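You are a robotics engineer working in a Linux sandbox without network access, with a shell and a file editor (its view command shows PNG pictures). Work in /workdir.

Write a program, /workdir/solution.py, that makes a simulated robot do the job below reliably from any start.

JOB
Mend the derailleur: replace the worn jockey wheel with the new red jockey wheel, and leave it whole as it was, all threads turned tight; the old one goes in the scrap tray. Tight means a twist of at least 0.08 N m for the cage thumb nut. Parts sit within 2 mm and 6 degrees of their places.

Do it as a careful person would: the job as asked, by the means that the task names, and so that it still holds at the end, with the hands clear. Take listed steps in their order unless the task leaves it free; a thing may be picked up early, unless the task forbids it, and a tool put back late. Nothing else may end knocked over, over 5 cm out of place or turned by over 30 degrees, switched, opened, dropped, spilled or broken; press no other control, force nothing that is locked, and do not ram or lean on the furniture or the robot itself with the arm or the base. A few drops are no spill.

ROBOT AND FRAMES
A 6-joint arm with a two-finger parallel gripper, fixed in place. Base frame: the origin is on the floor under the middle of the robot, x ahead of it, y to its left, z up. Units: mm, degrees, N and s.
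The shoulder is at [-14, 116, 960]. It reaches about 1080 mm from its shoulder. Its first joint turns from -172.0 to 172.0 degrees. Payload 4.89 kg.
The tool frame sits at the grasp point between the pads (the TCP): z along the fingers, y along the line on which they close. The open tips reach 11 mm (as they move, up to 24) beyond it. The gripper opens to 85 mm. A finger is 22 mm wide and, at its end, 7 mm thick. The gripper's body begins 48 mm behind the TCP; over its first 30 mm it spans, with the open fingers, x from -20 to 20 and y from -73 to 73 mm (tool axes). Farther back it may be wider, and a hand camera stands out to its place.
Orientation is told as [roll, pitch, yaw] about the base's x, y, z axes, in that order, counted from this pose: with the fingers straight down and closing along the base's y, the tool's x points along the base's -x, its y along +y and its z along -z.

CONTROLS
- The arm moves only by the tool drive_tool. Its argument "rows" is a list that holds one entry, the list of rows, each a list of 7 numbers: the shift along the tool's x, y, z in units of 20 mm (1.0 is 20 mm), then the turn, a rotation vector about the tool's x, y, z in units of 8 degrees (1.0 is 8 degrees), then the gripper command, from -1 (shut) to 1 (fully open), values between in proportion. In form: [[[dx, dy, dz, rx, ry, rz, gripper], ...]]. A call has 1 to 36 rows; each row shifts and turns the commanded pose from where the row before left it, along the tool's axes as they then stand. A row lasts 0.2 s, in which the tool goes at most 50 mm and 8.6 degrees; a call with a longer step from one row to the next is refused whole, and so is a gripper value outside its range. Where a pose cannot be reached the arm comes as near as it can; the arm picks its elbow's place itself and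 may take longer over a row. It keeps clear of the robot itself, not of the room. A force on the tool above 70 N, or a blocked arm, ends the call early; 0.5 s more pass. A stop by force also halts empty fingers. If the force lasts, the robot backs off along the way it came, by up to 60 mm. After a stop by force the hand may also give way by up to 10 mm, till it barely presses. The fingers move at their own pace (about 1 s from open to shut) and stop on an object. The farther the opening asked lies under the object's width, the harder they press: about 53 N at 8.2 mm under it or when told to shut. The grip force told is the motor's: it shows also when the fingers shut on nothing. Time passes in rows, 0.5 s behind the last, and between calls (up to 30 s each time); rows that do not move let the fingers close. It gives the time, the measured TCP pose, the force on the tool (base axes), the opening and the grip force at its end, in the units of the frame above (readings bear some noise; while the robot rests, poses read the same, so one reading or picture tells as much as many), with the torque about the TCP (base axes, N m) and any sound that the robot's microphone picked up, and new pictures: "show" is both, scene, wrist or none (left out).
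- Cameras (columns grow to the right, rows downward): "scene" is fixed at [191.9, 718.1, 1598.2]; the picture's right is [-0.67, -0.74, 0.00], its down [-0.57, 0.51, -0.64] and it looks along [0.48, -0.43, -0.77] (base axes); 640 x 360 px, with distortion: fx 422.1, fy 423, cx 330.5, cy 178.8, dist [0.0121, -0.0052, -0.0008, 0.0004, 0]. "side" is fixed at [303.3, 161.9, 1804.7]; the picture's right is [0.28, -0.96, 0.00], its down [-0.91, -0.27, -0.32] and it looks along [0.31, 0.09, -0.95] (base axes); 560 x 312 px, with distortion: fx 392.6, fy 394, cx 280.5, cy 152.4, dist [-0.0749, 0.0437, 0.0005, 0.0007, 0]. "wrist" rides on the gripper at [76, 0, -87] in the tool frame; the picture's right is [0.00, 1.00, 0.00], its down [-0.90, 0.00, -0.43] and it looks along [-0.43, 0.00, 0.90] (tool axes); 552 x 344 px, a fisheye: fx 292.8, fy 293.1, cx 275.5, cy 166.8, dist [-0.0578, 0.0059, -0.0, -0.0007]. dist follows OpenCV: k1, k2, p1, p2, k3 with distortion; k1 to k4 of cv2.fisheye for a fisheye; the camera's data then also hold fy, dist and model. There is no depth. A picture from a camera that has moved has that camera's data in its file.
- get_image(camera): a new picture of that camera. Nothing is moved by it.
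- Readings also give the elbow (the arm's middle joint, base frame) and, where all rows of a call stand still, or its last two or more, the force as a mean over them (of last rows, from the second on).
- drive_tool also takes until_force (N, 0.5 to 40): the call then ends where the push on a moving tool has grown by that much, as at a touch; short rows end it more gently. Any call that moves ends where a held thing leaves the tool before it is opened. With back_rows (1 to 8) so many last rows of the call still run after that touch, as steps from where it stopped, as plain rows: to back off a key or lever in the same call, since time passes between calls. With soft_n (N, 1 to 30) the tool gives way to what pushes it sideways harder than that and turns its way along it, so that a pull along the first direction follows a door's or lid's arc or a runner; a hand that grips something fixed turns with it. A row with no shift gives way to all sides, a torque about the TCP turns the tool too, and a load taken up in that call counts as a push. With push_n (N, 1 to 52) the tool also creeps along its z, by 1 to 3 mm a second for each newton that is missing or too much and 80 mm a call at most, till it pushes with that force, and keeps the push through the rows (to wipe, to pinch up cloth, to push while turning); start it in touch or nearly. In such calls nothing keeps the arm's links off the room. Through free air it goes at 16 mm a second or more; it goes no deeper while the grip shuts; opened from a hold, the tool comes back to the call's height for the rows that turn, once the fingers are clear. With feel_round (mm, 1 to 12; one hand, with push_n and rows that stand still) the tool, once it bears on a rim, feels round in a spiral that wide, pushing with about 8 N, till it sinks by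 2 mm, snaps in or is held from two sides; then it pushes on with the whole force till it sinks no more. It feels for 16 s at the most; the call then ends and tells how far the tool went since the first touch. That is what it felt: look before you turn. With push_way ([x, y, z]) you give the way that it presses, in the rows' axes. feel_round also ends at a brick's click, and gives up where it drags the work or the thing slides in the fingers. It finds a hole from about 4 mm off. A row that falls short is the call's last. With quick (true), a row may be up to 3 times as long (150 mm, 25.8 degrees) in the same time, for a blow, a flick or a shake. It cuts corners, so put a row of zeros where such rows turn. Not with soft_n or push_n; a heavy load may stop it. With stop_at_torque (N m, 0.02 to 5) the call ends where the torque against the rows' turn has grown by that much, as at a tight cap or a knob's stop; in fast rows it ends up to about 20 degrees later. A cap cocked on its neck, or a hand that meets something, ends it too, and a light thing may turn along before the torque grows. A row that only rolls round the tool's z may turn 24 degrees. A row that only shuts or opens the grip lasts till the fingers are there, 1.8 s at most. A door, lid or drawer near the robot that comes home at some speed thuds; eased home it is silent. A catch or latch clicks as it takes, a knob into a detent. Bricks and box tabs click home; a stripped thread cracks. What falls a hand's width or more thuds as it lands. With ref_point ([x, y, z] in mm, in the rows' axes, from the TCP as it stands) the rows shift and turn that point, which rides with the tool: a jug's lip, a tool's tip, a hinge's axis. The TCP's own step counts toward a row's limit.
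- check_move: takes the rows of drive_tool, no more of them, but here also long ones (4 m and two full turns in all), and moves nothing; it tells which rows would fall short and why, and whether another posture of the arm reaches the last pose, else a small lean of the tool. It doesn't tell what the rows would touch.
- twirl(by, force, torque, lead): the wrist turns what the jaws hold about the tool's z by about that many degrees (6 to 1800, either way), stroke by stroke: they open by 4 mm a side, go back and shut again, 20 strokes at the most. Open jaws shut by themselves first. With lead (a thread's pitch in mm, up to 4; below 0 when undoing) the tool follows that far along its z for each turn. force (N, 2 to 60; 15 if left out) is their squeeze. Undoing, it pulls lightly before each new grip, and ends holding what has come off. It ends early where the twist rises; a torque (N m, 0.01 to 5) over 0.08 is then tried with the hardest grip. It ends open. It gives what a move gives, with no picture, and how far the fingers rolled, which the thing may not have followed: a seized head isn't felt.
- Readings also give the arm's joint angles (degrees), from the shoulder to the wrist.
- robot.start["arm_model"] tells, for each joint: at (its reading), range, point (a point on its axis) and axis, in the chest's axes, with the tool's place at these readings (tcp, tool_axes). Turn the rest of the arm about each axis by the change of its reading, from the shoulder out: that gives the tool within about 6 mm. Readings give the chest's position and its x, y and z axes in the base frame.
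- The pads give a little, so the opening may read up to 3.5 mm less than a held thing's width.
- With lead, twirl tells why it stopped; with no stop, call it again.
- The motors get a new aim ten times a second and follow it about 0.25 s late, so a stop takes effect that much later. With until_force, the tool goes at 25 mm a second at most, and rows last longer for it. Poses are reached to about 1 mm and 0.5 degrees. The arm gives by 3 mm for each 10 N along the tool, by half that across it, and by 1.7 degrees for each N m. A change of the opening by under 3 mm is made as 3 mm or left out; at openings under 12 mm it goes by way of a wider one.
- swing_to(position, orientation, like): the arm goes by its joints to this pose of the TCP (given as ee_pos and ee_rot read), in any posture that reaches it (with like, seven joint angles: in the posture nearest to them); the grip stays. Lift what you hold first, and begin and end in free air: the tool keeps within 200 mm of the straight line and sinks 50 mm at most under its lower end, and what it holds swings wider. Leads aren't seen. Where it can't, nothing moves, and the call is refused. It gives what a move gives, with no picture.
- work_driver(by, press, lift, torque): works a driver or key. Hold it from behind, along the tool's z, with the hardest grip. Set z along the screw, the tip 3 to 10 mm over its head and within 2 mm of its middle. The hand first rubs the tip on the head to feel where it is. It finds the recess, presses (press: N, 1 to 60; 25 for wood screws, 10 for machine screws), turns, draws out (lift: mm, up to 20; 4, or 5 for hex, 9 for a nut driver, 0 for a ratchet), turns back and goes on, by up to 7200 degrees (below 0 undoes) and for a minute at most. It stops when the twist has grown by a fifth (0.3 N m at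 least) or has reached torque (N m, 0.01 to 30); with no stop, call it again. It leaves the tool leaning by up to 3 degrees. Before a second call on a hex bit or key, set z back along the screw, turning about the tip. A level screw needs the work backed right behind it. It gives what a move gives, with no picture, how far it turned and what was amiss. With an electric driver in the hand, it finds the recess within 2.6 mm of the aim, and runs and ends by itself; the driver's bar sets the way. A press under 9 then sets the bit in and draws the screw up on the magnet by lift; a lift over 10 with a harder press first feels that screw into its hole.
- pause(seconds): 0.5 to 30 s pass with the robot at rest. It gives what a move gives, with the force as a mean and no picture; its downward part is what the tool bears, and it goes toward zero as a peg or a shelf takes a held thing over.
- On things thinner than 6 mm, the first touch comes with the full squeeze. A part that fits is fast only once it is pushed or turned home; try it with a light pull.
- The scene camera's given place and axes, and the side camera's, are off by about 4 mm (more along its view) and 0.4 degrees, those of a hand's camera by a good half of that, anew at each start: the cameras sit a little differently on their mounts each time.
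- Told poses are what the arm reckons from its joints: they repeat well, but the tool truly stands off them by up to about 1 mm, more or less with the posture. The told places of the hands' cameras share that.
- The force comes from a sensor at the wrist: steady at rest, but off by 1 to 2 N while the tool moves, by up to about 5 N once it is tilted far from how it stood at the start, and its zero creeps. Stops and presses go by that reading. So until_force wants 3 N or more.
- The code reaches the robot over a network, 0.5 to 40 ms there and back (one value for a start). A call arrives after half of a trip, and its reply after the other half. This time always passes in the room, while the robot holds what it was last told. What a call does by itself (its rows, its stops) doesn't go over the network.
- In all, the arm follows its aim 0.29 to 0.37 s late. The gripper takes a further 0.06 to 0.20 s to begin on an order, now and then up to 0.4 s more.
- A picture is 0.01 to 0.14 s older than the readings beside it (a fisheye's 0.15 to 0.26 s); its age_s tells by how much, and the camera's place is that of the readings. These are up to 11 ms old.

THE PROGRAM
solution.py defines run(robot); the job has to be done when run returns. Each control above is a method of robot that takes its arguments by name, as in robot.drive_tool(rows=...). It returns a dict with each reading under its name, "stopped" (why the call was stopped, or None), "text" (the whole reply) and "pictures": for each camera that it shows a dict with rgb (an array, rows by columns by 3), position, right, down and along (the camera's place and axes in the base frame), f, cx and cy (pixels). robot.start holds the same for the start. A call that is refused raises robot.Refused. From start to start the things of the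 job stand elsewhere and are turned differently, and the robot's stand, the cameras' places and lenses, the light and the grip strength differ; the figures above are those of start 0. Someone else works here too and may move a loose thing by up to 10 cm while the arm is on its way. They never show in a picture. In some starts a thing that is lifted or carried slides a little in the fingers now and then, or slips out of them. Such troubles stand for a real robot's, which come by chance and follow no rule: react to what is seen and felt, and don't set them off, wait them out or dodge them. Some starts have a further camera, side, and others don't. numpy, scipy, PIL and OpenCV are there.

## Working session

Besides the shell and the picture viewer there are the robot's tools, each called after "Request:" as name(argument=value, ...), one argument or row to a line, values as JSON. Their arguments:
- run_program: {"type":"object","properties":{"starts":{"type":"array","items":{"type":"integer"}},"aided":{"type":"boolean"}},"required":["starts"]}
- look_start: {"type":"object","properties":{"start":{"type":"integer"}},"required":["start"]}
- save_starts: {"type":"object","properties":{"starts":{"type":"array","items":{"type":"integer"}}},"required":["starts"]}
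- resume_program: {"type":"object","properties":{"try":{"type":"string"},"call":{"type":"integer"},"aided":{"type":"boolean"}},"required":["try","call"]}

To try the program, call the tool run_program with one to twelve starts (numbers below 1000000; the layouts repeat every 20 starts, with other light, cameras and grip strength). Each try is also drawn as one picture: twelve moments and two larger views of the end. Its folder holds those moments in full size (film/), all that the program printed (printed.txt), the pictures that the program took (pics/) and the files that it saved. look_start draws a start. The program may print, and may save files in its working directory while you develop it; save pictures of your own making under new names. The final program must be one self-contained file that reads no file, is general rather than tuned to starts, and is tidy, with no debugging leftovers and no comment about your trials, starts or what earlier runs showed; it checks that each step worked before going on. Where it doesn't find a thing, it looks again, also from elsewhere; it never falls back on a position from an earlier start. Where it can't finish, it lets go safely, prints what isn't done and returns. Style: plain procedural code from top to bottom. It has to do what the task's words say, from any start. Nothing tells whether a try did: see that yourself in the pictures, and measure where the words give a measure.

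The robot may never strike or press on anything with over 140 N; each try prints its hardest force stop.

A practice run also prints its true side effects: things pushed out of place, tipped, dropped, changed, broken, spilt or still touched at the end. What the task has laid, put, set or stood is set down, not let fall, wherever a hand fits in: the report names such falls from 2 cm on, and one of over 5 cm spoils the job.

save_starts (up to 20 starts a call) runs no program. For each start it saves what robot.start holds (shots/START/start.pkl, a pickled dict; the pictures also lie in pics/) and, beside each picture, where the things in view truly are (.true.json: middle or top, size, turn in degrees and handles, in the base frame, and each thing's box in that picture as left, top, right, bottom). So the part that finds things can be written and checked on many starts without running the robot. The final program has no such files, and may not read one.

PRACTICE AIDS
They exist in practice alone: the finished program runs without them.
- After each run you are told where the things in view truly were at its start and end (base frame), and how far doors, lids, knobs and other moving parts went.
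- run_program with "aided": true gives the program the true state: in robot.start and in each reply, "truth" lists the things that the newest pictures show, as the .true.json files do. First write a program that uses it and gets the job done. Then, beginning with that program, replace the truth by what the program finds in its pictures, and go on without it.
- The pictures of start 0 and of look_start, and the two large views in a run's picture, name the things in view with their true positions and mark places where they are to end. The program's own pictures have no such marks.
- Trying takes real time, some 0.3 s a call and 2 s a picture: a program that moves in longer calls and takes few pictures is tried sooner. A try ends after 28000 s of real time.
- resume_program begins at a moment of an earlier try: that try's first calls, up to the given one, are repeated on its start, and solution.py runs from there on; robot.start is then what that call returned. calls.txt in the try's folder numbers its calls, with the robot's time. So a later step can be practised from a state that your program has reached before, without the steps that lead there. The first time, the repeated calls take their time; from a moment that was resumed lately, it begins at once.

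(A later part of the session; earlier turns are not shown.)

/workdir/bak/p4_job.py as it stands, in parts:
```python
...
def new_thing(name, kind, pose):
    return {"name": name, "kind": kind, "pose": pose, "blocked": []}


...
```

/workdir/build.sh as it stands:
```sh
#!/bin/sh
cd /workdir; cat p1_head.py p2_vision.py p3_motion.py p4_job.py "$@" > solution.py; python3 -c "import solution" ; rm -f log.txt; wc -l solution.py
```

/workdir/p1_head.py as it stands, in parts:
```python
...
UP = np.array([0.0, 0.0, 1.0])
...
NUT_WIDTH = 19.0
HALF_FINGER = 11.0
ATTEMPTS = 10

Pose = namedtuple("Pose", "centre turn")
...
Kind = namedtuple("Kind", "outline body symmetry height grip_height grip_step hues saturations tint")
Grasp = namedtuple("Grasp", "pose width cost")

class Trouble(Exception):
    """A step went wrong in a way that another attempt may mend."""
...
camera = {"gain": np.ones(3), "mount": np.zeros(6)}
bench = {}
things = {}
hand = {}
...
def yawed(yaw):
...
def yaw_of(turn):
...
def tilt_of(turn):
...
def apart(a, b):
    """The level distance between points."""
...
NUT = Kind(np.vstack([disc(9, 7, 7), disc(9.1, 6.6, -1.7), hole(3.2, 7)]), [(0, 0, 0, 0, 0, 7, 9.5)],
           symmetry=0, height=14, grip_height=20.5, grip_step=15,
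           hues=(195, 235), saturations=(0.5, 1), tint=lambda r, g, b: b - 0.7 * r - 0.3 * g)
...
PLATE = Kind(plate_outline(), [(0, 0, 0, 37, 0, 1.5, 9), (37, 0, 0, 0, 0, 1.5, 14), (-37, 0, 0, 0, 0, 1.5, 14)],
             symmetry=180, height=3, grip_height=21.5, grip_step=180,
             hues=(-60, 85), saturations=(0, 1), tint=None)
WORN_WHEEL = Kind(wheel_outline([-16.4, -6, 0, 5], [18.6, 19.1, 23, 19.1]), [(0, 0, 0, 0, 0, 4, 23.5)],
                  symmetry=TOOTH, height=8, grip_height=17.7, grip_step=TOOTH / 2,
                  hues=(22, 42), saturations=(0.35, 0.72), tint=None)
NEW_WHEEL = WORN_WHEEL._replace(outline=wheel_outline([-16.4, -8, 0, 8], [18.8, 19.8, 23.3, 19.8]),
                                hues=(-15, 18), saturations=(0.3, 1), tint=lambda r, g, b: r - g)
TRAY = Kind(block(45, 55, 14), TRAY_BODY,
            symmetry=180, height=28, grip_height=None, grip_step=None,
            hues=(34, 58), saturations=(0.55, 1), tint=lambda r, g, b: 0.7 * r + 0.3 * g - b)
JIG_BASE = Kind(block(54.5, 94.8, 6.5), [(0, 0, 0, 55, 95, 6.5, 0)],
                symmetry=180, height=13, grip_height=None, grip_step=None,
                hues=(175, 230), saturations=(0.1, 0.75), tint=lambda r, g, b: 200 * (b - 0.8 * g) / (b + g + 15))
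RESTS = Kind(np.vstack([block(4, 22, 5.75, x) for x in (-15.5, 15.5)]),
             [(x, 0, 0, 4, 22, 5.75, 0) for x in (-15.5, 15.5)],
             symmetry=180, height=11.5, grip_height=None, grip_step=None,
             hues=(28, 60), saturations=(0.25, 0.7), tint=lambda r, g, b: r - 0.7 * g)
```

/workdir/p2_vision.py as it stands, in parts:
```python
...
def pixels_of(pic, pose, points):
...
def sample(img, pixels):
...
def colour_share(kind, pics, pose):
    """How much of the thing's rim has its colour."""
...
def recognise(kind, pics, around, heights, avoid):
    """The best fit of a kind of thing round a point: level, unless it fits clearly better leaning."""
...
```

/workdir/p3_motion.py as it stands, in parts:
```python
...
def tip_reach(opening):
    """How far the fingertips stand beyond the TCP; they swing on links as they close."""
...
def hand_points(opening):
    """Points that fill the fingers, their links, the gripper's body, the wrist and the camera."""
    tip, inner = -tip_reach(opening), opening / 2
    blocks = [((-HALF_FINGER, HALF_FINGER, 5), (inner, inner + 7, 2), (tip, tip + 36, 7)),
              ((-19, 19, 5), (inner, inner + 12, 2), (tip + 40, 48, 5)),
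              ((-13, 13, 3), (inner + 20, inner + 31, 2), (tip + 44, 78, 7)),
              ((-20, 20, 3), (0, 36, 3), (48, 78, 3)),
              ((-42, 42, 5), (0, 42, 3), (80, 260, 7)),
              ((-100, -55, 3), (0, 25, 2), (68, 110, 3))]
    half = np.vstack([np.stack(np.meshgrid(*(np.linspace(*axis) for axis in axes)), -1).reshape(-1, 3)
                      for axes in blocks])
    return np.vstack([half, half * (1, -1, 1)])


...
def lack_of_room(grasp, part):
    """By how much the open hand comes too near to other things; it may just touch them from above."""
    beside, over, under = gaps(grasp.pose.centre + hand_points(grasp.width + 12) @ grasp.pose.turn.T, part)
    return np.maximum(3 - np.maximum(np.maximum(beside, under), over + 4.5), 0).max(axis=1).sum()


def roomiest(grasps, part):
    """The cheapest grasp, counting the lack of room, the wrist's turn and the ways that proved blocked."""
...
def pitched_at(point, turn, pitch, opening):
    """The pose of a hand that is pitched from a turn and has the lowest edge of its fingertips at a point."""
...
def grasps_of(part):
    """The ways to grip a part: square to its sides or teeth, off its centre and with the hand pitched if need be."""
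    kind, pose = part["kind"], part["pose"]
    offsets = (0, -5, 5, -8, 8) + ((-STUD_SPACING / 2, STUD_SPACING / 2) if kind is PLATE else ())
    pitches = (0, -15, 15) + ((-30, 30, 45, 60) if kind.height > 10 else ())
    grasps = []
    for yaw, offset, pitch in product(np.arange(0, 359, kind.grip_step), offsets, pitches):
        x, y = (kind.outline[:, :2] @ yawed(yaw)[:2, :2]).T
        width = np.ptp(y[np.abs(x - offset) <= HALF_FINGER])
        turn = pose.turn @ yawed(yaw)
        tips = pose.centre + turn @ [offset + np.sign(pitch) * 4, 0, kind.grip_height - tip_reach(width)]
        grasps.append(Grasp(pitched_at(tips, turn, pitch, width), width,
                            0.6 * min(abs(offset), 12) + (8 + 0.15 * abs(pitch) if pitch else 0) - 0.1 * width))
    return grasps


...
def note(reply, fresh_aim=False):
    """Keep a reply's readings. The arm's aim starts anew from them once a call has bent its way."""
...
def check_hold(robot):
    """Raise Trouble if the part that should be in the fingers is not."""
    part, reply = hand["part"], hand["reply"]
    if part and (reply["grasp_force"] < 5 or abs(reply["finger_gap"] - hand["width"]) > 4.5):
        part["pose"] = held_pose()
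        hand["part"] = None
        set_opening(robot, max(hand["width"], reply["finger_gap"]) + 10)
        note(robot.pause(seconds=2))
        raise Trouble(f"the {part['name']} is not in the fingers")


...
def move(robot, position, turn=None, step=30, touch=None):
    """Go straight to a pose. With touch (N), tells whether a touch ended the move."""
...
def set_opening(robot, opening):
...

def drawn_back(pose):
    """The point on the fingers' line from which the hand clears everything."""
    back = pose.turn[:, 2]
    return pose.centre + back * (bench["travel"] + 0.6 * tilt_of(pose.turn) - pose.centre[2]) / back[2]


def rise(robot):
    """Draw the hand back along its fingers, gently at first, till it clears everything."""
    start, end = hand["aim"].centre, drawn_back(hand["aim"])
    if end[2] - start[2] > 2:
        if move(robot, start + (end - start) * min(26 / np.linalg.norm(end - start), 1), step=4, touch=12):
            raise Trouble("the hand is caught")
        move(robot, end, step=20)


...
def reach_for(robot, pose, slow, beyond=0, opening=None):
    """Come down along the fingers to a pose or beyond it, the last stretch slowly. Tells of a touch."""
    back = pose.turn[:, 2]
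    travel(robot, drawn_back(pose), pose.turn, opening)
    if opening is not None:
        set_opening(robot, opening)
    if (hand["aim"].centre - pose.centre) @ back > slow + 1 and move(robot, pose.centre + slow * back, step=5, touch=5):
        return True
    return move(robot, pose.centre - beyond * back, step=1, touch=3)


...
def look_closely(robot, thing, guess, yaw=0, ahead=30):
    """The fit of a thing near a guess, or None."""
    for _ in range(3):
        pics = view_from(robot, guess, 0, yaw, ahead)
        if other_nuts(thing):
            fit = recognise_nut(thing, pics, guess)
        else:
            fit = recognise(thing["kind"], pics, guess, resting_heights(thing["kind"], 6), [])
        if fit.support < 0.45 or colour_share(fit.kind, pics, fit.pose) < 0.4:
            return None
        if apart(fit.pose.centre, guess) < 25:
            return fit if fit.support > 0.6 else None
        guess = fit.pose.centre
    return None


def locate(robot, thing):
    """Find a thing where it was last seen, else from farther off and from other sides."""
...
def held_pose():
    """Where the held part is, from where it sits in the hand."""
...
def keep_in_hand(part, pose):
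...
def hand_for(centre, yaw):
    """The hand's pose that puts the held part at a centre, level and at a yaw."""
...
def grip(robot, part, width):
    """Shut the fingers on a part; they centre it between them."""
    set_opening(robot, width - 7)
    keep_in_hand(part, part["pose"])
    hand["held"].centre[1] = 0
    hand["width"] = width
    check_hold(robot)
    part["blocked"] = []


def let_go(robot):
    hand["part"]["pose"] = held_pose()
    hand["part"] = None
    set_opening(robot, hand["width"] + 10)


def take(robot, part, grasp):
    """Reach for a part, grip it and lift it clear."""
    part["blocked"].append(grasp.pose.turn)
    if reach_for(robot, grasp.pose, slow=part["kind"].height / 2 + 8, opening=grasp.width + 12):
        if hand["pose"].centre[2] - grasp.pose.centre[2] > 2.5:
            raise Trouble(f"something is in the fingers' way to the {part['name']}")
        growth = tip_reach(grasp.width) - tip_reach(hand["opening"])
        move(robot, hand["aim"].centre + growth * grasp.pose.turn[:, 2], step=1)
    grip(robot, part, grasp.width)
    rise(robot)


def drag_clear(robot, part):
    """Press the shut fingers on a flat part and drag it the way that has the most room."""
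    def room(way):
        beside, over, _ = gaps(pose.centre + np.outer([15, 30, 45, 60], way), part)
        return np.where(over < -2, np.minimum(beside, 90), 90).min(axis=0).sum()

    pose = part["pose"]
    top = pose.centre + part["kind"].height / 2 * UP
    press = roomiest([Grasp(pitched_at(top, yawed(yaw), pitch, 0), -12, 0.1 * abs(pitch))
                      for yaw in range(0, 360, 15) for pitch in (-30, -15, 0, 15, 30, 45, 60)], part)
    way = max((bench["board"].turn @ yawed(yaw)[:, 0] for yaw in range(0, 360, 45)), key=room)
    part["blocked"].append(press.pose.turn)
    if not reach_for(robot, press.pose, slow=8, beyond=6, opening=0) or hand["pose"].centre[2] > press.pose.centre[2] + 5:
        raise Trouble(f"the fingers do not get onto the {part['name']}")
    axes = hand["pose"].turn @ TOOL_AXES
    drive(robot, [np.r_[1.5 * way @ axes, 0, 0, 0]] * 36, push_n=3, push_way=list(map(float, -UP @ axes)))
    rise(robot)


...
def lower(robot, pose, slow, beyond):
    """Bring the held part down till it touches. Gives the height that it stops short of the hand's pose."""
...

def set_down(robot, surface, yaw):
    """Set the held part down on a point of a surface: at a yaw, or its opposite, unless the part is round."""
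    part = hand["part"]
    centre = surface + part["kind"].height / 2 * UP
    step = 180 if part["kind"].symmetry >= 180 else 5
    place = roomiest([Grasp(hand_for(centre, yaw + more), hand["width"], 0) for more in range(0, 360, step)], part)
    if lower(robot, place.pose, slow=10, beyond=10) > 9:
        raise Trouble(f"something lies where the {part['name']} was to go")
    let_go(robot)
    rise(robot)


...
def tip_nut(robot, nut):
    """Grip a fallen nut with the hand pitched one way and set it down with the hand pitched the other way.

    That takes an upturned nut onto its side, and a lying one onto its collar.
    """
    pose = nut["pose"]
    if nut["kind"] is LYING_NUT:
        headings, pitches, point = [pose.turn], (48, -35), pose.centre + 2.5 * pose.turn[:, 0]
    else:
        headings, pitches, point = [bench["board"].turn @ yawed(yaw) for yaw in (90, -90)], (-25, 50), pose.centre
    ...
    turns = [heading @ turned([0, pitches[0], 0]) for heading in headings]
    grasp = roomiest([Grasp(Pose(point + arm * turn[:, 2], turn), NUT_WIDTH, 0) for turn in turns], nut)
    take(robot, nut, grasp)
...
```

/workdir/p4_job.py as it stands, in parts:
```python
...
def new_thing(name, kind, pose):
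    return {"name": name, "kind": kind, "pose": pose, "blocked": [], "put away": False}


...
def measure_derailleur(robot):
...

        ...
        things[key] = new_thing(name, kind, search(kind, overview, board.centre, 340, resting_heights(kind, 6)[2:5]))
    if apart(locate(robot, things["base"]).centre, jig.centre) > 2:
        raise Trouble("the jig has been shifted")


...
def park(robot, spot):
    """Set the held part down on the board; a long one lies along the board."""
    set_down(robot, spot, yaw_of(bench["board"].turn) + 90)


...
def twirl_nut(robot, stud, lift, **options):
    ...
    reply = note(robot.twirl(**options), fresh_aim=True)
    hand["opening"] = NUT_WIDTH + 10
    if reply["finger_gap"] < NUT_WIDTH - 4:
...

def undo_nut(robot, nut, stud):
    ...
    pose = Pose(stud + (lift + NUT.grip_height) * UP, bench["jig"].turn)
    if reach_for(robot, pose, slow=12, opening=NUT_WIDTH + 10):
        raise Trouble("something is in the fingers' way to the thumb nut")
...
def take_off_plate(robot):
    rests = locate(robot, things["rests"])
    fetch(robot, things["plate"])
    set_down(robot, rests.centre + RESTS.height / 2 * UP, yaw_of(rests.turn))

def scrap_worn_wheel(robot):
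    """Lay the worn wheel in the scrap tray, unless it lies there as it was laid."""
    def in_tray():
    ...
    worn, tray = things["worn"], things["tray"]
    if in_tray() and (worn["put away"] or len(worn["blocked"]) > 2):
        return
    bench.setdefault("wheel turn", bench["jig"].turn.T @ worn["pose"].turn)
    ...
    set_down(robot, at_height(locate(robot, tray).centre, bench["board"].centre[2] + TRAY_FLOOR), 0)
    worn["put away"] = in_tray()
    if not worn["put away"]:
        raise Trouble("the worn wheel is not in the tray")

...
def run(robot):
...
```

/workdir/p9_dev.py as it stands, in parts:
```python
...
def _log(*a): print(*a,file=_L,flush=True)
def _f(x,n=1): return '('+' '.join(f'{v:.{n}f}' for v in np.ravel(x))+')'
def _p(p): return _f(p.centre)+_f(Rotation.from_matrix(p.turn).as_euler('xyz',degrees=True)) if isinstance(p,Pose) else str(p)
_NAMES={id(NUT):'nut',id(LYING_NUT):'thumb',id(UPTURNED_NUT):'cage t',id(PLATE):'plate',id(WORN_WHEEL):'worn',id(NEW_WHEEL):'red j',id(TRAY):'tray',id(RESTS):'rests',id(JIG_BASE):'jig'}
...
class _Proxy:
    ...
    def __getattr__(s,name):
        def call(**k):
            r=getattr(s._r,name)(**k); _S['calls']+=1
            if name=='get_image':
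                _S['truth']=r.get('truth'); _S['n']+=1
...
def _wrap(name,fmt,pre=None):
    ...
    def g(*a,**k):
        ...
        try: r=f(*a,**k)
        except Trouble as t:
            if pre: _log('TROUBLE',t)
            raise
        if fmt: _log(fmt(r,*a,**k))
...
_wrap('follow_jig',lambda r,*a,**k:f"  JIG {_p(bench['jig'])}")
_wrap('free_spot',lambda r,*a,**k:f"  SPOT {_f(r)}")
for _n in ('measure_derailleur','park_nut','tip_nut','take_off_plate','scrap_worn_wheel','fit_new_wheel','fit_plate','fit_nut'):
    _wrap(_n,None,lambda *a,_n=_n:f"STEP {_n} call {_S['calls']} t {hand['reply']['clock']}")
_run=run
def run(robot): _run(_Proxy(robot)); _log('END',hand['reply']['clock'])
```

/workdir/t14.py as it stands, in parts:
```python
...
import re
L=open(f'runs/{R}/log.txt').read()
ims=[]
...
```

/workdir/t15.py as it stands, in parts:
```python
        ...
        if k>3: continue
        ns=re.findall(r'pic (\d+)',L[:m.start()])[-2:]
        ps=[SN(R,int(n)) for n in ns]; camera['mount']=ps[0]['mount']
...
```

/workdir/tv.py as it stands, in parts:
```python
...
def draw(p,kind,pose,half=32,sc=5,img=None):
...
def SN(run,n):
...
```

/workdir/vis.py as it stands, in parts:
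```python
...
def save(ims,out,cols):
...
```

```bash
cd /workdir && cat > ed.py <<'E'
def sub(f,a,b):
    f='/workdir/'+f; s=open(f).read(); assert s.count(a)==1,(f,a,s.count(a)); open(f,'w').write(s.replace(a,b))
E
python3 - <<'E'
from ed import sub
H,M,J,D='p1_head.py','p3_motion.py','p4_job.py','p9_dev.py'
sub(H,'"pose width cost"','"pose opening cost"')
sub(H,'HALF_FINGER = 11.0\n','HALF_FINGER = 11.0\nFINGER_PLAY = 12.0\n')
sub(M,'hand_points(grasp.width + 12)','hand_points(grasp.opening)')
sub(M,'''        grasps.append(Grasp(pitched_at(tips, turn, pitch, width), width,
                            0.6 * min(abs(offset), 12) + (8 + 0.15 * abs(pitch) if pitch else 0) - 0.1 * width))
''','''        cost = 0.6 * min(abs(offset), 12) + (8 + 0.15 * abs(pitch) if pitch else 0)
        grasps.append(Grasp(pitched_at(tips, turn, pitch, width), width + FINGER_PLAY, cost))
''')
sub(M,'''    part, reply = hand["part"], hand["reply"]
    if part and (reply["grasp_force"] < 5 or abs(reply["finger_gap"] - hand["width"]) > 4.5):
        part["pose"] = held_pose()
        hand["part"] = None
        set_opening(robot, max(hand["width"], reply["finger_gap"]) + 10)
        note(robot.pause(seconds=2))
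        raise Trouble(f"the {part['name']} is not in the fingers")
''','''    part = hand["part"]
    if part and hand["reply"]["grasp_force"] < 5:
        let_go(robot)
        note(robot.pause(seconds=2))
        raise Trouble(f"the {part['name']} has slipped out of the fingers")
''')
sub(M,'''def drawn_back(pose):
    """The point on the fingers' line from which the hand clears everything."""
    back = pose.turn[:, 2]
''','''def way_back(pose):
    """The way out from a pose: straight up, or along the fingers of a leaning hand."""
    return UP if tilt_of(pose.turn) < 8 else pose.turn[:, 2]


def drawn_back(pose):
    """The point on the way out from which the hand clears everything."""
    back = way_back(pose)
''')
sub(M,'''Draw the hand back along its fingers, gently''','''Draw the hand back, gently''')
sub(M,'''    """Come down along the fingers to a pose or beyond it, the last stretch slowly. Tells of a touch."""
    back = pose.turn[:, 2]
''','''    """Come down to a pose or beyond it, the last stretch slowly. Tells of a touch."""
    back = way_back(pose)
''')
sub(M,'''    set_opening(robot, width - 7)
    keep_in_hand(part, part["pose"])
    hand["held"].centre[1] = 0
    hand["width"] = width
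    check_hold(robot)
    part["blocked"] = []
''','''    set_opening(robot, width - 7)
    if hand["reply"]["grasp_force"] < 5 or abs(hand["reply"]["finger_gap"] - width) > 4.5:
        set_opening(robot, width + FINGER_PLAY)
        raise Trouble(f"the fingers did not close on the {part['name']}")
    keep_in_hand(part, part["pose"])
    hand["held"].centre[1] = 0
    hand["width"] = width
    part["blocked"] = []
''')
sub(M,'set_opening(robot, hand["width"] + 10)','set_opening(robot, hand["width"] + FINGER_PLAY)')
sub(M,'''    part["blocked"].append(grasp.pose.turn)
    if reach_for(robot, grasp.pose, slow=part["kind"].height / 2 + 8, opening=grasp.width + 12):
''','''    width = grasp.opening - FINGER_PLAY
    part["blocked"].append(grasp.pose.turn)
    if reach_for(robot, grasp.pose, slow=part["kind"].height / 2 + 8, opening=grasp.opening):
''')
sub(M,'''        growth = tip_reach(grasp.width) - tip_reach(hand["opening"])
        move(robot, hand["aim"].centre + growth * grasp.pose.turn[:, 2], step=1)
    grip(robot, part, grasp.width)
''','''        move(robot, hand["aim"].centre + (tip_reach(width) - tip_reach(grasp.opening)) * way_back(grasp.pose), step=1)
    grip(robot, part, width)
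''')
sub(M,'pitch, 0), -12, 0.1','pitch, 0), 0, 0.1')
sub(M,'''def set_down(robot, surface, yaw):''','''def set_down(robot, surface, yaw, slow=10):''')
sub(M,'''    place = roomiest([Grasp(hand_for(centre, yaw + more), hand["width"], 0) for more in range(0, 360, step)], part)
    if lower(robot, place.pose, slow=10, beyond=10) > 9:
''','''    place = roomiest([Grasp(hand_for(centre, yaw + more), hand["width"] + FINGER_PLAY, 0)
                      for more in range(0, 360, step)], part)
    if lower(robot, place.pose, slow, beyond=10) > slow:
''')
sub(M,'''    grasp = roomiest([Grasp(Pose(point + arm * turn[:, 2], turn), NUT_WIDTH, 0) for turn in turns], nut)''','''    grasp = roomiest([Grasp(Pose(point + arm * turn[:, 2], turn), NUT_WIDTH + FINGER_PLAY, 0) for turn in turns], nut)''')
sub(J,'yaw_of(bench["board"].turn) + 90)','yaw_of(bench["board"].turn) + 90, slow=20)')
sub(J,'hand["opening"] = NUT_WIDTH + 10','hand["opening"] = NUT_WIDTH + FINGER_PLAY')
sub(J,'opening=NUT_WIDTH + 10','opening=NUT_WIDTH + FINGER_PLAY')
# dev
sub(D,"            r=getattr(s._r,name)(**k); _S['calls']+=1\n","""            cut=name=='drive_tool' and _S.get('cut') and _S['cut'](k)
            r=getattr(s._r,name)(**k); _S['calls']+=1
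            if cut: r=dict(r,stopped='test drop',grasp_force=0)
""")
sub(D,"_wrap('free_spot'","""_wrap('take',None,lambda ro,part,g:f"  TAKE {_p(g.pose)} open {g.opening:.0f} cost {g.cost:.1f} lack {lack_of_room(g,part):.1f}")
_wrap('drag_clear',None,lambda *a:"  DRAG")
_wrap('free_spot'""")
sub(D,"""    _wrap(_n,None,lambda *a,_n=_n:f"STEP {_n} call {_S['calls']} t {hand['reply']['clock']}")""","""    _wrap(_n,None,lambda *a,_n=_n:_state(_n))
def _state(n):
    _pk.dump(dict(camera=camera,bench=bench,hand={k:v for k,v in hand.items() if k not in('reply','part')},things={k:dict(v,kind=_NAMES[id(v['kind'])],pose=tuple(v['pose'])) for k,v in things.items()}).__repr__(),open(f"state_{_S['calls']}.pkl",'wb')) if 0 else None
    _S['step']=(n,)
    return f"STEP {n} call {_S['calls']} t {hand['reply']['clock']}\"""")
sub(D,"""        except Trouble as t:
            if pre: _log('TROUBLE',t)
""","""        except Trouble as t:
            if pre and not hasattr(t,'told'): _log('TROUBLE',t); t.told=1
""")
E
python3 - <<'E'
import re
s=open('/workdir/p9_dev.py').read()
a=s.index("    _pk.dump(dict(camera"); b=s.index("    _S['step']")
s=s[:a]+s[b:]
s=s.replace("def run(robot): _run(_Proxy(robot));","import builtins as _b\ndef print(*a,**k):\n    if k or not str(a[0]).startswith('Trouble'): _b.print(*a,**k)\ndef run(robot): _run(_Proxy(robot));")
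open('/workdir/p9_dev.py','w').write(s)
E
cat > p8_drop.py <<'E'

# ---- dev only: deliberate drops
import random as _rnd
_left={}
_attempt=attempt
def attempt(robot,step,*a):
    _left['n']=DROPS
    return _attempt(robot,step,*a)
DROPS=2; ATTEMPTS=16
def _cut(k):
    rows=k['rows'][0]
    if not hand['part'] or len(k)>1 or not _left.get('n') or tilt_of(hand['held'].turn)>5: return False
    if apart(hand['aim'].centre,hand['pose'].centre)<45 or hand['aim'].centre[2]>bench['travel']+40: return False
    n=len(rows)-1; i=_rnd.randrange(-1,n)
    _left['n']-=1
    g=rows[0][6]+25/42.5
    lead=[[0]*6+[g]] if i<0 else []
    k['rows']=[lead+[r if j<i else r[:6]+[g] for j,r in enumerate(rows[:i+3])]]
    _log(f"DROP row {i} of {n} from {_f(hand['pose'].centre,0)} to {_f(hand['aim'].centre,0)}")
    return True
_S['cut']=_cut
E
./build.sh p9_dev.py p8_drop.py; cat > show.sh <<'E'
#!/bin/sh
# short view of a log
grep -v "^      " $1/log.txt | grep -v "recog\|SPOT\|LETGO\|LOCATE jig\|JIG\|LOCATE scrap\|LOCATE rest" | sed 's/(-\?0.0 -\?0.0 /(/; s/TRUE //; s/LOCATE/LOC/; s/thumb //; s/cage //; s/ of the fingers//' | cut -c1-150
E
```

```text
1230 solution.py
```

Request:
run_program(
  starts=[9],
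  aided=true,
)

```text
start 9: the program ran to its end; ended at 2403 s after 1376 calls; force stops 0; side effects: none; picture: runs/013_start9/film.png
truly, at the start (base frame, mm): black jockey wheel middle [630.0, 387.0, 810.0], turned -90.0 degrees; red jockey wheel middle [625.0, 550.0, 768.0], turned -90.0 degrees; cage plate middle [630.0, 350.0, 815.0], turned -90.0 degrees; cage thumb nut middle [630.0, 387.0, 824.0], turned -90.0 degrees; cage thumb nut middle [630.0, 313.0, 824.0], turned -90.0 degrees; worn jockey wheel middle [630.0, 313.0, 810.0], turned -90.0 degrees; scrap top [635.0, 125.0, 756.0], turned -90.0 degrees; scrap tray middle [635.0, 125.0, 766.0], turned -90.0 degrees; derailleur leaflet middle [933.0, 82.0, 873.0], turned -103.0 degrees; derailleur in its jig middle [630.0, 350.0, 790.0], turned -90.0 degrees; derailleur board middle [615.0, 350.0, 754.0], turned -90.0 degrees
truly, at the end (base frame, mm): black jockey wheel middle [630.0, 387.0, 810.0], turned -90.0 degrees; red jockey wheel middle [625.0, 550.0, 768.0], turned -90.0 degrees; cage plate middle [535.0, 551.0, 765.0], turned -90.0 degrees; cage thumb nut middle [505.0, 359.0, 759.0], turned 68.0 degrees; cage thumb nut middle [506.0, 312.0, 759.0], turned -68.0 degrees; worn jockey wheel middle [522.0, 415.0, 756.0], turned -18.0 degrees; scrap top [639.0, 128.0, 756.0], turned -92.0 degrees; derailleur in its jig middle [630.0, 350.0, 790.0], turned -90.0 degrees; derailleur board middle [615.0, 350.0, 754.0], turned -90.0 degrees; scrap tray middle [639.0, 128.0, 766.0], turned -92.0 degrees; carton leaflet middle [939.0, 580.0, 873.0], turned -90.0 degrees; derailleur leaflet middle [933.0, 82.0, 873.0], turned -103.0 degrees
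Not done: put the worn wheel in the scrap tray; fit the new wheel; fit the cage plate; screw the first thumb nut tight; screw the second thumb nut tight; see that the worn wheel lies in the tray.
```

```bash
cd /workdir; ./show.sh runs/013_start9 | head -90
```

```text
STEP measure_derailleur call 0 t 0.0
  STUDS (630.2 349.2 820.8)(0.0) mount (-1.20 -2.00 3.23 -0.19 0.34 0.09) (630 350 815) y-90.0 t0
  FEEL 831.48 diff 3.68
  STUDS (630.2 349.2 824.5)(0.0) mount (-1.23 -0.48 -0.06 -0.20 0.35 0.08) (630 350 815) y-90.0 t0
STEP park_nut call 24 t 38.7
  LOC nut (630.3 312.4 824.5)(0.0) (630 313 824) y-90.0 t0
DROP row 15 of 22 from (629 312 870) to (515 312 869)
TROUBLE the nut has slipped out
STEP park_nut call 50 t 263.6
  LOC nut (551.3 311.9 758.1)(-0.0) (551 312 759) y-69.0 t0
  LOC nut (550.6 311.8 757.9)(-0.0) (551 312 759) y-69.0 t0
  TAKE (550.6 311.8 778.4)(-0.0) open 30 cost 0.0 lack 0.0
  LOWER left -1.7
STEP park_nut call 77 t 309.8
  LOC nut (630.1 386.2 824.7)(-0.0) (630 387 824) y-90.0 t0
DROP row 2 of 22 from (631 387 870) to (515 386 869)
TROUBLE the nut has slipped out
STEP park_nut call 103 t 531.8
  LOC nut (535.0 399.0 758.7)(0.0) (535 400 759) y54.0 t180
  LOC nut (535.2 398.9 759.5)(-0.0) (535 400 759) y54.0 t180
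  TAKE (535.2 398.9 778.5)(-0.0) open 30 cost 0.0 lack 0.0
DROP row 0 of 2 from (535 399 870) to (505 364 870)
TROUBLE the nut has slipped out
STEP park_nut call 131 t 578.3
  LOC nut (530.2 397.7 759.3)(-0.0) (530 398 759) y68.0 t180
  LOC nut (530.4 397.5 758.9)(0.0) (530 398 759) y68.0 t180
  TAKE (530.4 397.5 777.9)(0.0) open 30 cost 0.0 lack 0.0
  LOWER left -0.5
STEP take_off_plate call 162 t 628.2
  LOC plate (630.3 349.8 816.5)(90.0) (630 350 815) y-90.0 t0
  TAKE (630.3 349.8 838.0)(90.0) open 28 cost 0.0 lack 0.0
DROP row 7 of 8 from (630 350 870) to (535 550 870)
TROUBLE the plate has slipped out
STEP take_off_plate call 180 t 658.2
TROUBLE the rest is not to be seen
STEP take_off_plate call 240 t 735.7
TROUBLE the rest is not to be seen
STEP take_off_plate call 300 t 811.5
TROUBLE the rest is not to be seen
STEP take_off_plate call 360 t 887.1
  LOC plate (545.8 534.5 766.0)(87.0) (545 535 765) y-93.0 t0
  TAKE (543.9 497.5 787.5)(87.0) open 40 cost 7.2 lack 0.0
DROP row 4 of 12 from (546 349 940) to (523 452 870)
TROUBLE the plate has slipped out
STEP take_off_plate call 412 t 961.5
  LOC plate (540.9 384.2 761.3)(3.9 -8.3 -34.3) (541 384 762) y146.0 t10
  TAKE (537.5 384.7 782.5)(3.9 -8.3 -34.3) open 28 cost 0.0 lack 0.0
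  LOWER left -2.1
STEP scrap_worn_wheel call 433 t 1003.5
  LOC worn wheel (630.4 312.9 811.2)(-16.1) (630 313 810) y-90.0 t0
  LOC worn wheel (630.1 312.7 811.3)(-16.1) (630 313 810) y-90.0 t0
  TAKE (630.1 312.7 829.0)(0.3) open 57 cost 0.0 lack 0.0
DROP row 7 of 8 from (630 312 870) to (665 79 869)
TROUBLE the worn wheel has slipped out
STEP scrap_worn_wheel call 455 t 1036.4
  LOC worn wheel (652.1 101.3 760.2)(-24.2) (652 101 760) y-98.0 t0
  LOC worn wheel (652.0 101.5 760.7)(-23.7) (652 101 760) y-98.0 t0
  DRAG
  LOC worn wheel (615.3 138.5 760.1)(-24.6) (615 138 760) y-98.0 t0
  TAKE (615.3 138.5 777.8)(90.0) open 56 cost 0.0 lack 0.0
TROUBLE the fingers did not close on the worn wheel
STEP scrap_worn_wheel call 494 t 1102.8
  LOC worn wheel (616.5 138.5 760.1)(-24.6) (616 138 760) y-98.0 t0
  LOC worn wheel (616.6 138.5 759.9)(-24.5) (616 138 760) y-98.0 t0
  TAKE (621.1 136.5 777.6)(-24.5) open 56 cost 3.0 lack 0.1
DROP row 0 of 4 from (621 137 869) to (666 80 869)
TROUBLE the worn wheel has slipped out
STEP scrap_worn_wheel call 516 t 1136.3
  LOC worn wheel (653.7 145.2 760.7)(-14.4) (654 146 760) y10.0 t0
  LOC worn wheel (653.9 145.4 760.6)(-14.4) (654 146 760) y10.0 t0
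  TAKE (646.6 140.3 780.4)(-0.0 15.0 34.7) open 56 cost 15.1 lack 0.7
  LOWER left 0.3
TROUBLE the worn wheel is not to be seen
STEP scrap_worn_wheel call 607 t 1274.0
TROUBLE the worn wheel is not to be seen
STEP scrap_worn_wheel call 671 t 1368.4
TROUBLE the worn wheel is not to be seen
STEP scrap_worn_wheel call 735 t 1463.8
TROUBLE the worn wheel is not to be seen
STEP scrap_worn_wheel call 799 t 1557.0
TROUBLE the worn wheel is not to be seen
STEP scrap_worn_wheel call 863 t 1651.0
TROUBLE the worn wheel is not to be seen
STEP scrap_worn_wheel call 927 t 1744.3
TROUBLE the worn wheel is not to be seen
STEP scrap_worn_wheel call 991 t 1838.8
TROUBLE the worn wheel is not to be seen
STEP scrap_worn_wheel call 1055 t 1933.0
TROUBLE the worn wheel is not to be seen
STEP scrap_worn_wheel call 1119 t 2027.7
```

```bash
cd /workdir && sed -n '/STEP scrap_worn_wheel call 516/,/STEP scrap_worn_wheel call 607/p' runs/013_start9/log.txt | grep "recog worn\|SPOT\|LETGO\|LOWER" | cut -c1-120; sed -n '/  DRAG/,/STEP scrap_worn_wheel call 494/p' runs/013_start9/log.txt | grep -v "refine\|pic \|recog" | cut -c1-170 | sed -n '1,9p;16,30p'; cat > t17.py <<'E'
exec(open('tv.py').read())
import re
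R='013_start9'
L=open(f'runs/{R}/log.txt').read()
i=L.index('STEP scrap_worn_wheel call 607'); ns=[int(x) for x in re.findall(r'pic (\d+)',L[i:])[2:4]]
ps=[SN(R,n) for n in ns]; camera['mount']=ps[0]['mount']
c=np.array([522,415,756.])
f=recognise(WORN_WHEEL,ps,c,756+np.arange(-12,30,6),[]); print(f.pose.centre,f.support,colour_share(WORN_WHEEL,ps,f.pose))
for p in ps:
    hsv=cv2.cvtColor(p['img'],cv2.COLOR_RGB2HSV); rim=np.c_[WORN_WHEEL.outline[:,:2]-1.5*WORN_WHEEL.outline[:,2:4],WORN_WHEEL.outline[:,4]]
    print(np.percentile(sample(hsv,pixels_of(p,f.pose,rim)[None])[0],[10,30,50,70,90],axis=0).round(2).T)
vis.save([draw(p,K,f.pose,50,3) for p in ps for K in (None,WORN_WHEEL)],'v/a.png',4)
E
python3 t17.py
```

```text
    recog worn (653.9 145.9 760.1)(-0.0 -0.0 18.7) sup 0.88 col 0.69
    recog worn (653.7 145.2 760.7)(-0.0 -0.0 18.3) sup 0.88 col 0.73
    recog worn (653.9 145.4 760.6)(-0.0 -0.0 18.3) sup 0.88 col 0.76
  SPOT (521.2 415.2 752.5)
  LOWER left 0.3
   LETGO (521.4 415.0 756.8)(0.1 -0.2 -45.0)
    recog worn (521.7 414.9 756.6)(0.0 0.0 23.3) sup 0.93 col 0.22
    recog worn (521.8 415.0 756.9)(0.0 0.0 23.3) sup 0.94 col 0.17
    recog worn (521.2 415.3 757.2)(0.0 0.0 22.9) sup 0.83 col 0.23
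    recog worn (625.2 549.6 769.1)(-0.0 -0.0 16.6) sup 0.82 col 0.01
    recog worn (347.3 399.8 767.8)(-0.0 0.0 26.9) sup 0.12 col 0.98
    recog worn (350.4 493.0 783.8)(0.0 0.0 8.7) sup 0.16 col 0.93
    recog worn (625.6 549.6 768.9)(-0.0 -0.0 16.2) sup 0.84 col 0.01
    recog worn (629.7 386.6 811.2)(0.0 -0.0 17.4) sup 0.68 col 0.00
  DRAG
      #472 drive  t 1053.7 (652.3 100.9 870.1) (0.2 0.3 0.0) F (-1.2 -0.1 0.1) Tz -0.02 gap 3.2 1.4 
      #473 drive  t 1054.6 (652.3 100.8 869.9) (0.2 0.4 0.0) F (-1.2 0.0 0.4) Tz -0.02 gap 0.0 35.7 
      #474 drive {'until_force': 5} t 1058.3 (652.0 100.8 797.5) (0.2 0.4 0.0) F (-0.3 -0.6 -0.4) Tz -0.01 gap 0.0 35.2 
      #475 drive {'until_force': 3} t 1061.4 (652.4 100.9 788.3) (0.2 0.3 0.0) F (-0.5 -0.5 2.5) Tz 0.01 gap 0.0 34.6 stopped in row 13: the force on the tool changed by 
      #476 drive {'push_n': 3, 'push_way': [-0.005235963831419579, -0.0034906035662378133, 0.9999801999887294]} t 1069.2 (612.8 140.3 788.1) (0.1 0.1 0.0) F (1.2 -2.1 3.1
      #477 drive {'until_force': 12} t 1071.3 (612.0 141.0 813.4) (0.2 0.2 0.0) F (-0.2 -0.4 0.6) Tz -0.02 gap 0.0 36.0 
      #478 drive  t 1072.8 (612.6 141.1 869.0) (0.2 0.2 0.0) F (-0.2 -0.7 0.3) Tz -0.02 gap 0.0 36.2 
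      #479 drive  t 1074.5 (681.9 56.2 869.5) (-0.1 0.0 0.0) F (-0.1 -0.5 0.8) Tz -0.02 gap 85.1 0.0 
      #488 drive  t 1085.0 (615.4 138.0 869.1) (-0.2 -0.1 90.0) F (-0.1 -0.1 0.7) Tz -0.01 gap 56.4 0.1 
      #489 drive {'until_force': 5} t 1088.8 (615.6 138.5 789.2) (-0.2 -0.1 90.0) F (0.4 0.1 0.4) Tz 0.0 gap 56.4 0.0 
      #490 drive {'until_force': 3} t 1092.1 (615.3 138.3 777.9) (-0.2 -0.1 90.0) F (-0.3 -0.3 1.2) Tz 0.0 gap 56.4 0.2 
      #491 drive  t 1097.8 (615.3 138.3 778.2) (-0.2 -0.1 90.0) F (-0.6 -0.7 1.7) Tz -0.01 gap 48.8 43.6 
      #492 drive  t 1099.1 (615.1 138.3 776.9) (-0.2 -0.1 90.0) F (-0.3 -0.1 1.1) Tz 0.0 gap 56.4 0.1 
TROUBLE the fingers did not close on the worn wheel
      #493 drive {'until_force': 12} t 1101.2 (615.0 138.5 803.4) (-0.2 -0.1 90.0) F (-1.0 -0.1 -0.1) Tz -0.03 gap 56.4 0.1 
      #494 drive  t 1102.8 (615.3 138.2 869.2) (-0.2 -0.1 90.0) F (-0.4 -0.8 -0.1) Tz -0.03 gap 56.4 0.0 
STEP scrap_worn_wheel call 494 t 1102.8
[521.35479962 415.18176715 757.58713258] 0.9138888888888889 0.13909234
[[ 41.9   42.59  43.34  47.29  63.76]
 [  0.4    0.5    0.53   0.55   0.56]
 [123.71 133.29 135.56 136.92 139.37]]
[[ 41.83  42.88  43.62  45.4   61.67]
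 [  0.39   0.51   0.53   0.54   0.55]
 [127.76 137.17 139.68 141.75 144.77]]
```

View /workdir/v/a.png

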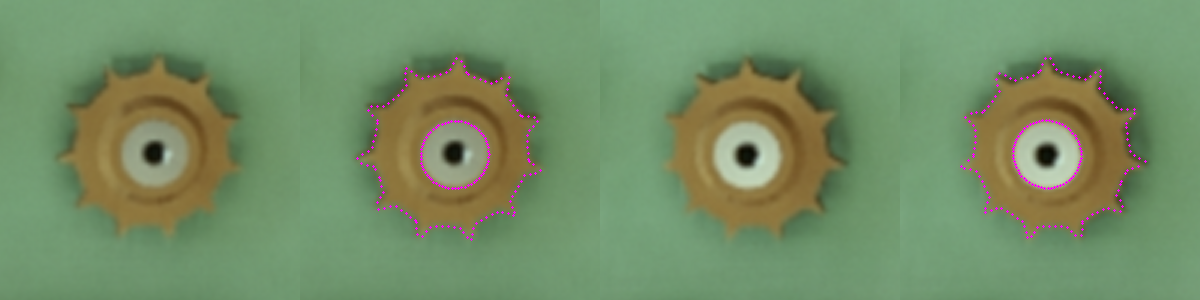

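```bash
cd /workdir && cat > t18.py <<'E'
exec(open('tv.py').read())
import re,collections
K={'worn wheel':WORN_WHEEL,'new wheel':NEW_WHEEL,'scrap tray':TRAY,"plate's rests":RESTS,'jig':JIG_BASE,'thumb nut':NUT,'cage plate':PLATE}
st=collections.defaultdict(list)
for R in sorted(glob.glob('runs/01[12]_*')):
    L=open(R+'/log.txt').read(); R=R[5:]
    for m in re.finditer(r'LOCATE (\D+) \((\S+) (\S+) (\S+)\)\((\S+) (\S+) (\S+)\)',L):
        k=K[m.group(1)]; v=np.array(m.groups()[1:],float); pose=Pose(v[:3],yawed(v[5]))
        n=re.findall(r'pic (\d+)',L[:m.start()])[-1]; p=SN(R,int(n)); camera['mount']=p['mount']
        hsv=cv2.cvtColor(p['img'],cv2.COLOR_RGB2HSV); rim=np.c_[k.outline[:,:2]-1.5*k.outline[:,2:4],k.outline[:,4]]
        px=np.round(pixels_of(p,pose,rim)).astype(int); px=px[(px[:,0]>0)&(px[:,0]<552)&(px[:,1]>0)&(px[:,1]<344)]
        s=hsv[px[:,1],px[:,0]]; s[:,0]=(s[:,0]+60)%360-60
        st[m.group(1)+(' hi' if v[2]>800 else '')].append(np.r_[np.median(s,axis=0),colour_share(k,[p],pose)])
for n,v in st.items():
    v=np.array(v); print(n,len(v),'hue',v[:,0].min().round(),v[:,0].max().round(),'sat',v[:,1].min().round(2),v[:,1].max().round(2),'val',v[:,2].min().round(),v[:,2].max().round(),'share min',v[:,3].min().round(2))
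E
python3 t18.py; cat > solution.py <<'E'
def run(robot):
    robot.pause(seconds=1)
E
```

```text
thumb nut hi 19 hue 214.0 219.0 sat 0.78 0.85 val 109.0 173.0 share min 1.0
plate's rests 9 hue 41.0 52.0 sat 0.4 0.47 val 182.0 206.0 share min 0.91
cage plate hi 9 hue 58.0 95.0 sat 0.11 0.14 val 167.0 202.0 share min 0.25
scrap tray 26 hue 46.0 54.0 sat 0.71 0.78 val 182.0 217.0 share min 0.87
worn wheel hi 9 hue 32.0 41.0 sat 0.54 0.58 val 127.0 141.0 share min 0.66
worn wheel 17 hue 32.0 41.0 sat 0.58 0.63 val 121.0 140.0 share min 0.72
new wheel 9 hue 4.0 8.0 sat 0.69 0.75 val 177.0 196.0 share min 0.99
new wheel hi 9 hue 4.0 7.0 sat 0.68 0.74 val 165.0 183.0 share min 1.0
cage plate 9 hue 55.0 85.0 sat 0.14 0.18 val 157.0 182.0 share min 0.49
thumb nut 33 hue 206.0 218.0 sat 0.74 0.81 val 92.0 175.0 share min 0.62
jig 56 hue 185.0 199.0 sat 0.28 0.35 val 105.0 121.0 share min 0.68
```

Request:
resume_program(
  try="013_start9",
  call=455,
  aided=true,
)

```text
start 9: the program ran to its end; ended at 1038 s after 1 calls; force stops 0; side effects: none; picture: runs/014_start9/film.png
truly, at the start (base frame, mm): black jockey wheel middle [630.0, 387.0, 810.0], turned -90.0 degrees; red jockey wheel middle [625.0, 550.0, 768.0], turned -90.0 degrees; cage plate middle [630.0, 350.0, 815.0], turned -90.0 degrees; cage thumb nut middle [630.0, 387.0, 824.0], turned -90.0 degrees; cage thumb nut middle [630.0, 313.0, 824.0], turned -90.0 degrees; worn jockey wheel middle [630.0, 313.0, 810.0], turned -90.0 degrees; scrap top [635.0, 125.0, 756.0], turned -90.0 degrees; scrap tray middle [635.0, 125.0, 766.0], turned -90.0 degrees; derailleur leaflet middle [933.0, 82.0, 873.0], turned -103.0 degrees; derailleur in its jig middle [630.0, 350.0,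 790.0], turned -90.0 degrees; derailleur board middle [615.0, 350.0, 754.0], turned -90.0 degrees
truly, at the end (base frame, mm): black jockey wheel middle [630.0, 387.0, 810.0], turned -90.0 degrees; red jockey wheel middle [625.0, 550.0, 768.0], turned -90.0 degrees; cage plate middle [535.0, 551.0, 765.0], turned -90.0 degrees; cage thumb nut middle [505.0, 359.0, 759.0], turned 68.0 degrees; cage thumb nut middle [506.0, 312.0, 759.0], turned -68.0 degrees; worn jockey wheel middle [652.0, 101.0, 760.0], turned -98.0 degrees; scrap top [635.0, 125.0, 756.0], turned -90.0 degrees; scrap tray middle [635.0, 125.0, 766.0], turned -90.0 degrees; derailleur leaflet middle [933.0, 82.0, 873.0], turned -103.0 degrees; derailleur in its jig middle [630.0, 350.0, 790.0], turned -90.0 degrees; derailleur board middle [615.0, 350.0, 754.0], turned -90.0 degrees
```

```bash
cd /workdir && python3 - <<'E'
from ed import sub
H,M,J,D='p1_head.py','p3_motion.py','p4_job.py','p9_dev.py'
sub(H,'hues=(-60, 85), saturations=(0, 1)','hues=(-60, 105), saturations=(0, 1)')
sub(H,'hues=(22, 42), saturations=(0.35, 0.72)','hues=(22, 52), saturations=(0.35, 0.69)')
sub(H,'hues=(34, 58), saturations=(0.55, 1)','hues=(36, 64), saturations=(0.55, 1)')
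sub(H,'hues=(28, 60), saturations=(0.25, 0.7)','hues=(28, 66), saturations=(0.25, 0.7)')
sub(H,'hues=(175, 230), saturations=(0.1, 0.75)','hues=(165, 230), saturations=(0.1, 0.75)')
sub(M,'colour_share(fit.kind, pics, fit.pose) < 0.4','colour_share(fit.kind, pics, fit.pose) < 0.3')
sub(M,'''    """Points that fill the fingers, their links, the gripper's body, the wrist and the camera."""
    tip, inner = -tip_reach(opening), opening / 2
    blocks = [((-HALF_FINGER, HALF_FINGER, 5), (inner, inner + 7, 2), (tip, tip + 36, 7)),
''','''    """Points that fill the fingers as they close, their links, the gripper's body, the wrist and the camera."""
    tip, inner = -tip_reach(opening), opening / 2
    blocks = [((-HALF_FINGER, HALF_FINGER, 5), (inner - 3, inner + 7, 3), (tip, tip + 36, 7)),
''')
sub(M,'''abs(hand["reply"]["finger_gap"] - width) > 4.5''','''not -4 < hand["reply"]["finger_gap"] - width < 5''')
sub(J,', "blocked": [], "put away": False}',', "blocked": []}')
sub(J,'''    if apart(locate(robot, things["base"]).centre, jig.centre) > 2:
''','''    locate(robot, things["rests"])
    if apart(locate(robot, things["base"]).centre, jig.centre) > 2:
''')
sub(J,'rests = locate(robot, things["rests"])\n    fetch','rests = things["rests"]["pose"]\n    fetch')
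sub(J,'''    """Lay the worn wheel in the scrap tray, unless it lies there as it was laid."""''','''    """Lay the worn wheel in the scrap tray, unless it lies there."""''')
sub(J,'''    if in_tray() and (worn["put away"] or len(worn["blocked"]) > 2):
''','''    if in_tray():
''')
sub(J,'''    worn["put away"] = in_tray()
    if not worn["put away"]:
''','''    if not in_tray():
''')
E
./build.sh p9_dev.py p8_drop.py
```

```text
1230 solution.py
```

Request:
run_program(
  starts=[13,16],
  aided=true,
)

```text
start 13: the program ran to its end; ended at 1331 s after 641 calls; force stops 0; side effects: none; picture: runs/015_start13/film.png
truly, at the start (base frame, mm): black jockey wheel middle [630.0, 387.0, 810.0], turned -90.0 degrees; red jockey wheel middle [625.0, 550.0, 768.0], turned -90.0 degrees; cage plate middle [630.0, 350.0, 815.0], turned -90.0 degrees; cage thumb nut middle [630.0, 387.0, 824.0], turned -90.0 degrees; cage thumb nut middle [630.0, 313.0, 824.0], turned -90.0 degrees; worn jockey wheel middle [630.0, 313.0, 810.0], turned -90.0 degrees; scrap top [635.0, 125.0, 756.0], turned -90.0 degrees
truly, at the end (base frame, mm): black jockey wheel middle [630.0, 387.0, 810.0], turned -91.0 degrees; red jockey wheel middle [625.0, 550.0, 768.0], turned -90.0 degrees; cage plate middle [570.0, 387.0, 763.0], turned -90.0 degrees; cage thumb nut middle [506.0, 428.0, 759.0], turned -80.0 degrees; cage thumb nut middle [510.0, 307.0, 759.0], turned 80.0 degrees; worn jockey wheel middle [630.0, 312.0, 810.0], turned -88.0 degrees; scrap top [635.0, 125.0, 756.0], turned -90.0 degrees; derailleur in its jig middle [630.0, 350.0, 790.0], turned -90.0 degrees; derailleur board middle [615.0, 350.0, 754.0], turned -90.0 degrees;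 scrap tray middle [635.0, 125.0, 766.0], turned -90.0 degrees
Not done: take off the cage plate; put the worn wheel in the scrap tray; fit the new wheel; fit the cage plate; screw the first thumb nut tight; screw the second thumb nut tight; see that the worn wheel lies in the tray.

start 16: the program ran to its end; ended at 2064 s after 1089 calls; force stops 0; side effects: none; picture: runs/015_start16/film.png
truly, at the start (base frame, mm): black jockey wheel middle [680.0, 387.0, 810.0], turned -90.0 degrees; red jockey wheel middle [675.0, 550.0, 768.0], turned -90.0 degrees; cage plate middle [680.0, 350.0, 815.0], turned -90.0 degrees; cage thumb nut middle [680.0, 387.0, 824.0], turned -90.0 degrees; cage thumb nut middle [680.0, 313.0, 824.0], turned -90.0 degrees; worn jockey wheel middle [680.0, 313.0, 810.0], turned -90.0 degrees; scrap top [685.0, 125.0, 756.0], turned -90.0 degrees; scrap tray middle [685.0, 125.0, 766.0], turned -90.0 degrees; derailleur leaflet middle [981.0, 32.0, 873.0], turned -98.0 degrees; derailleur in its jig middle [680.0, 350.0, 790.0], turned -90.0 degrees; derailleur board middle [665.0, 350.0, 754.0], turned -90.0 degrees
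truly, at the end (base frame, mm): black jockey wheel middle [729.0, 358.0, 776.0], turned -82.0 degrees; red jockey wheel middle [681.0, 312.0, 810.0], turned -58.0 degrees; cage plate middle [681.0, 350.0, 813.0], turned -90.0 degrees; cage thumb nut middle [558.0, 385.0, 759.0], turned 111.0 degrees; cage thumb nut middle [564.0, 313.0, 761.0], turned -179.0 degrees; worn jockey wheel middle [686.0, 124.0, 760.0], turned 25.0 degrees; scrap top [685.0, 125.0, 756.0], turned -90.0 degrees; derailleur in its jig middle [680.0, 350.0, 790.0], turned -90.0 degrees; derailleur board middle [665.0, 350.0, 754.0], turned -90.0 degrees; scrap tray middle [685.0, 125.0, 766.0], turned -90.0 degrees; carton leaflet middle [989.0, 580.0, 873.0], turned -90.0 degrees
Not done: fit the cage plate; screw the first thumb nut tight; screw the second thumb nut tight; see that the worn wheel lies in the tray.
```

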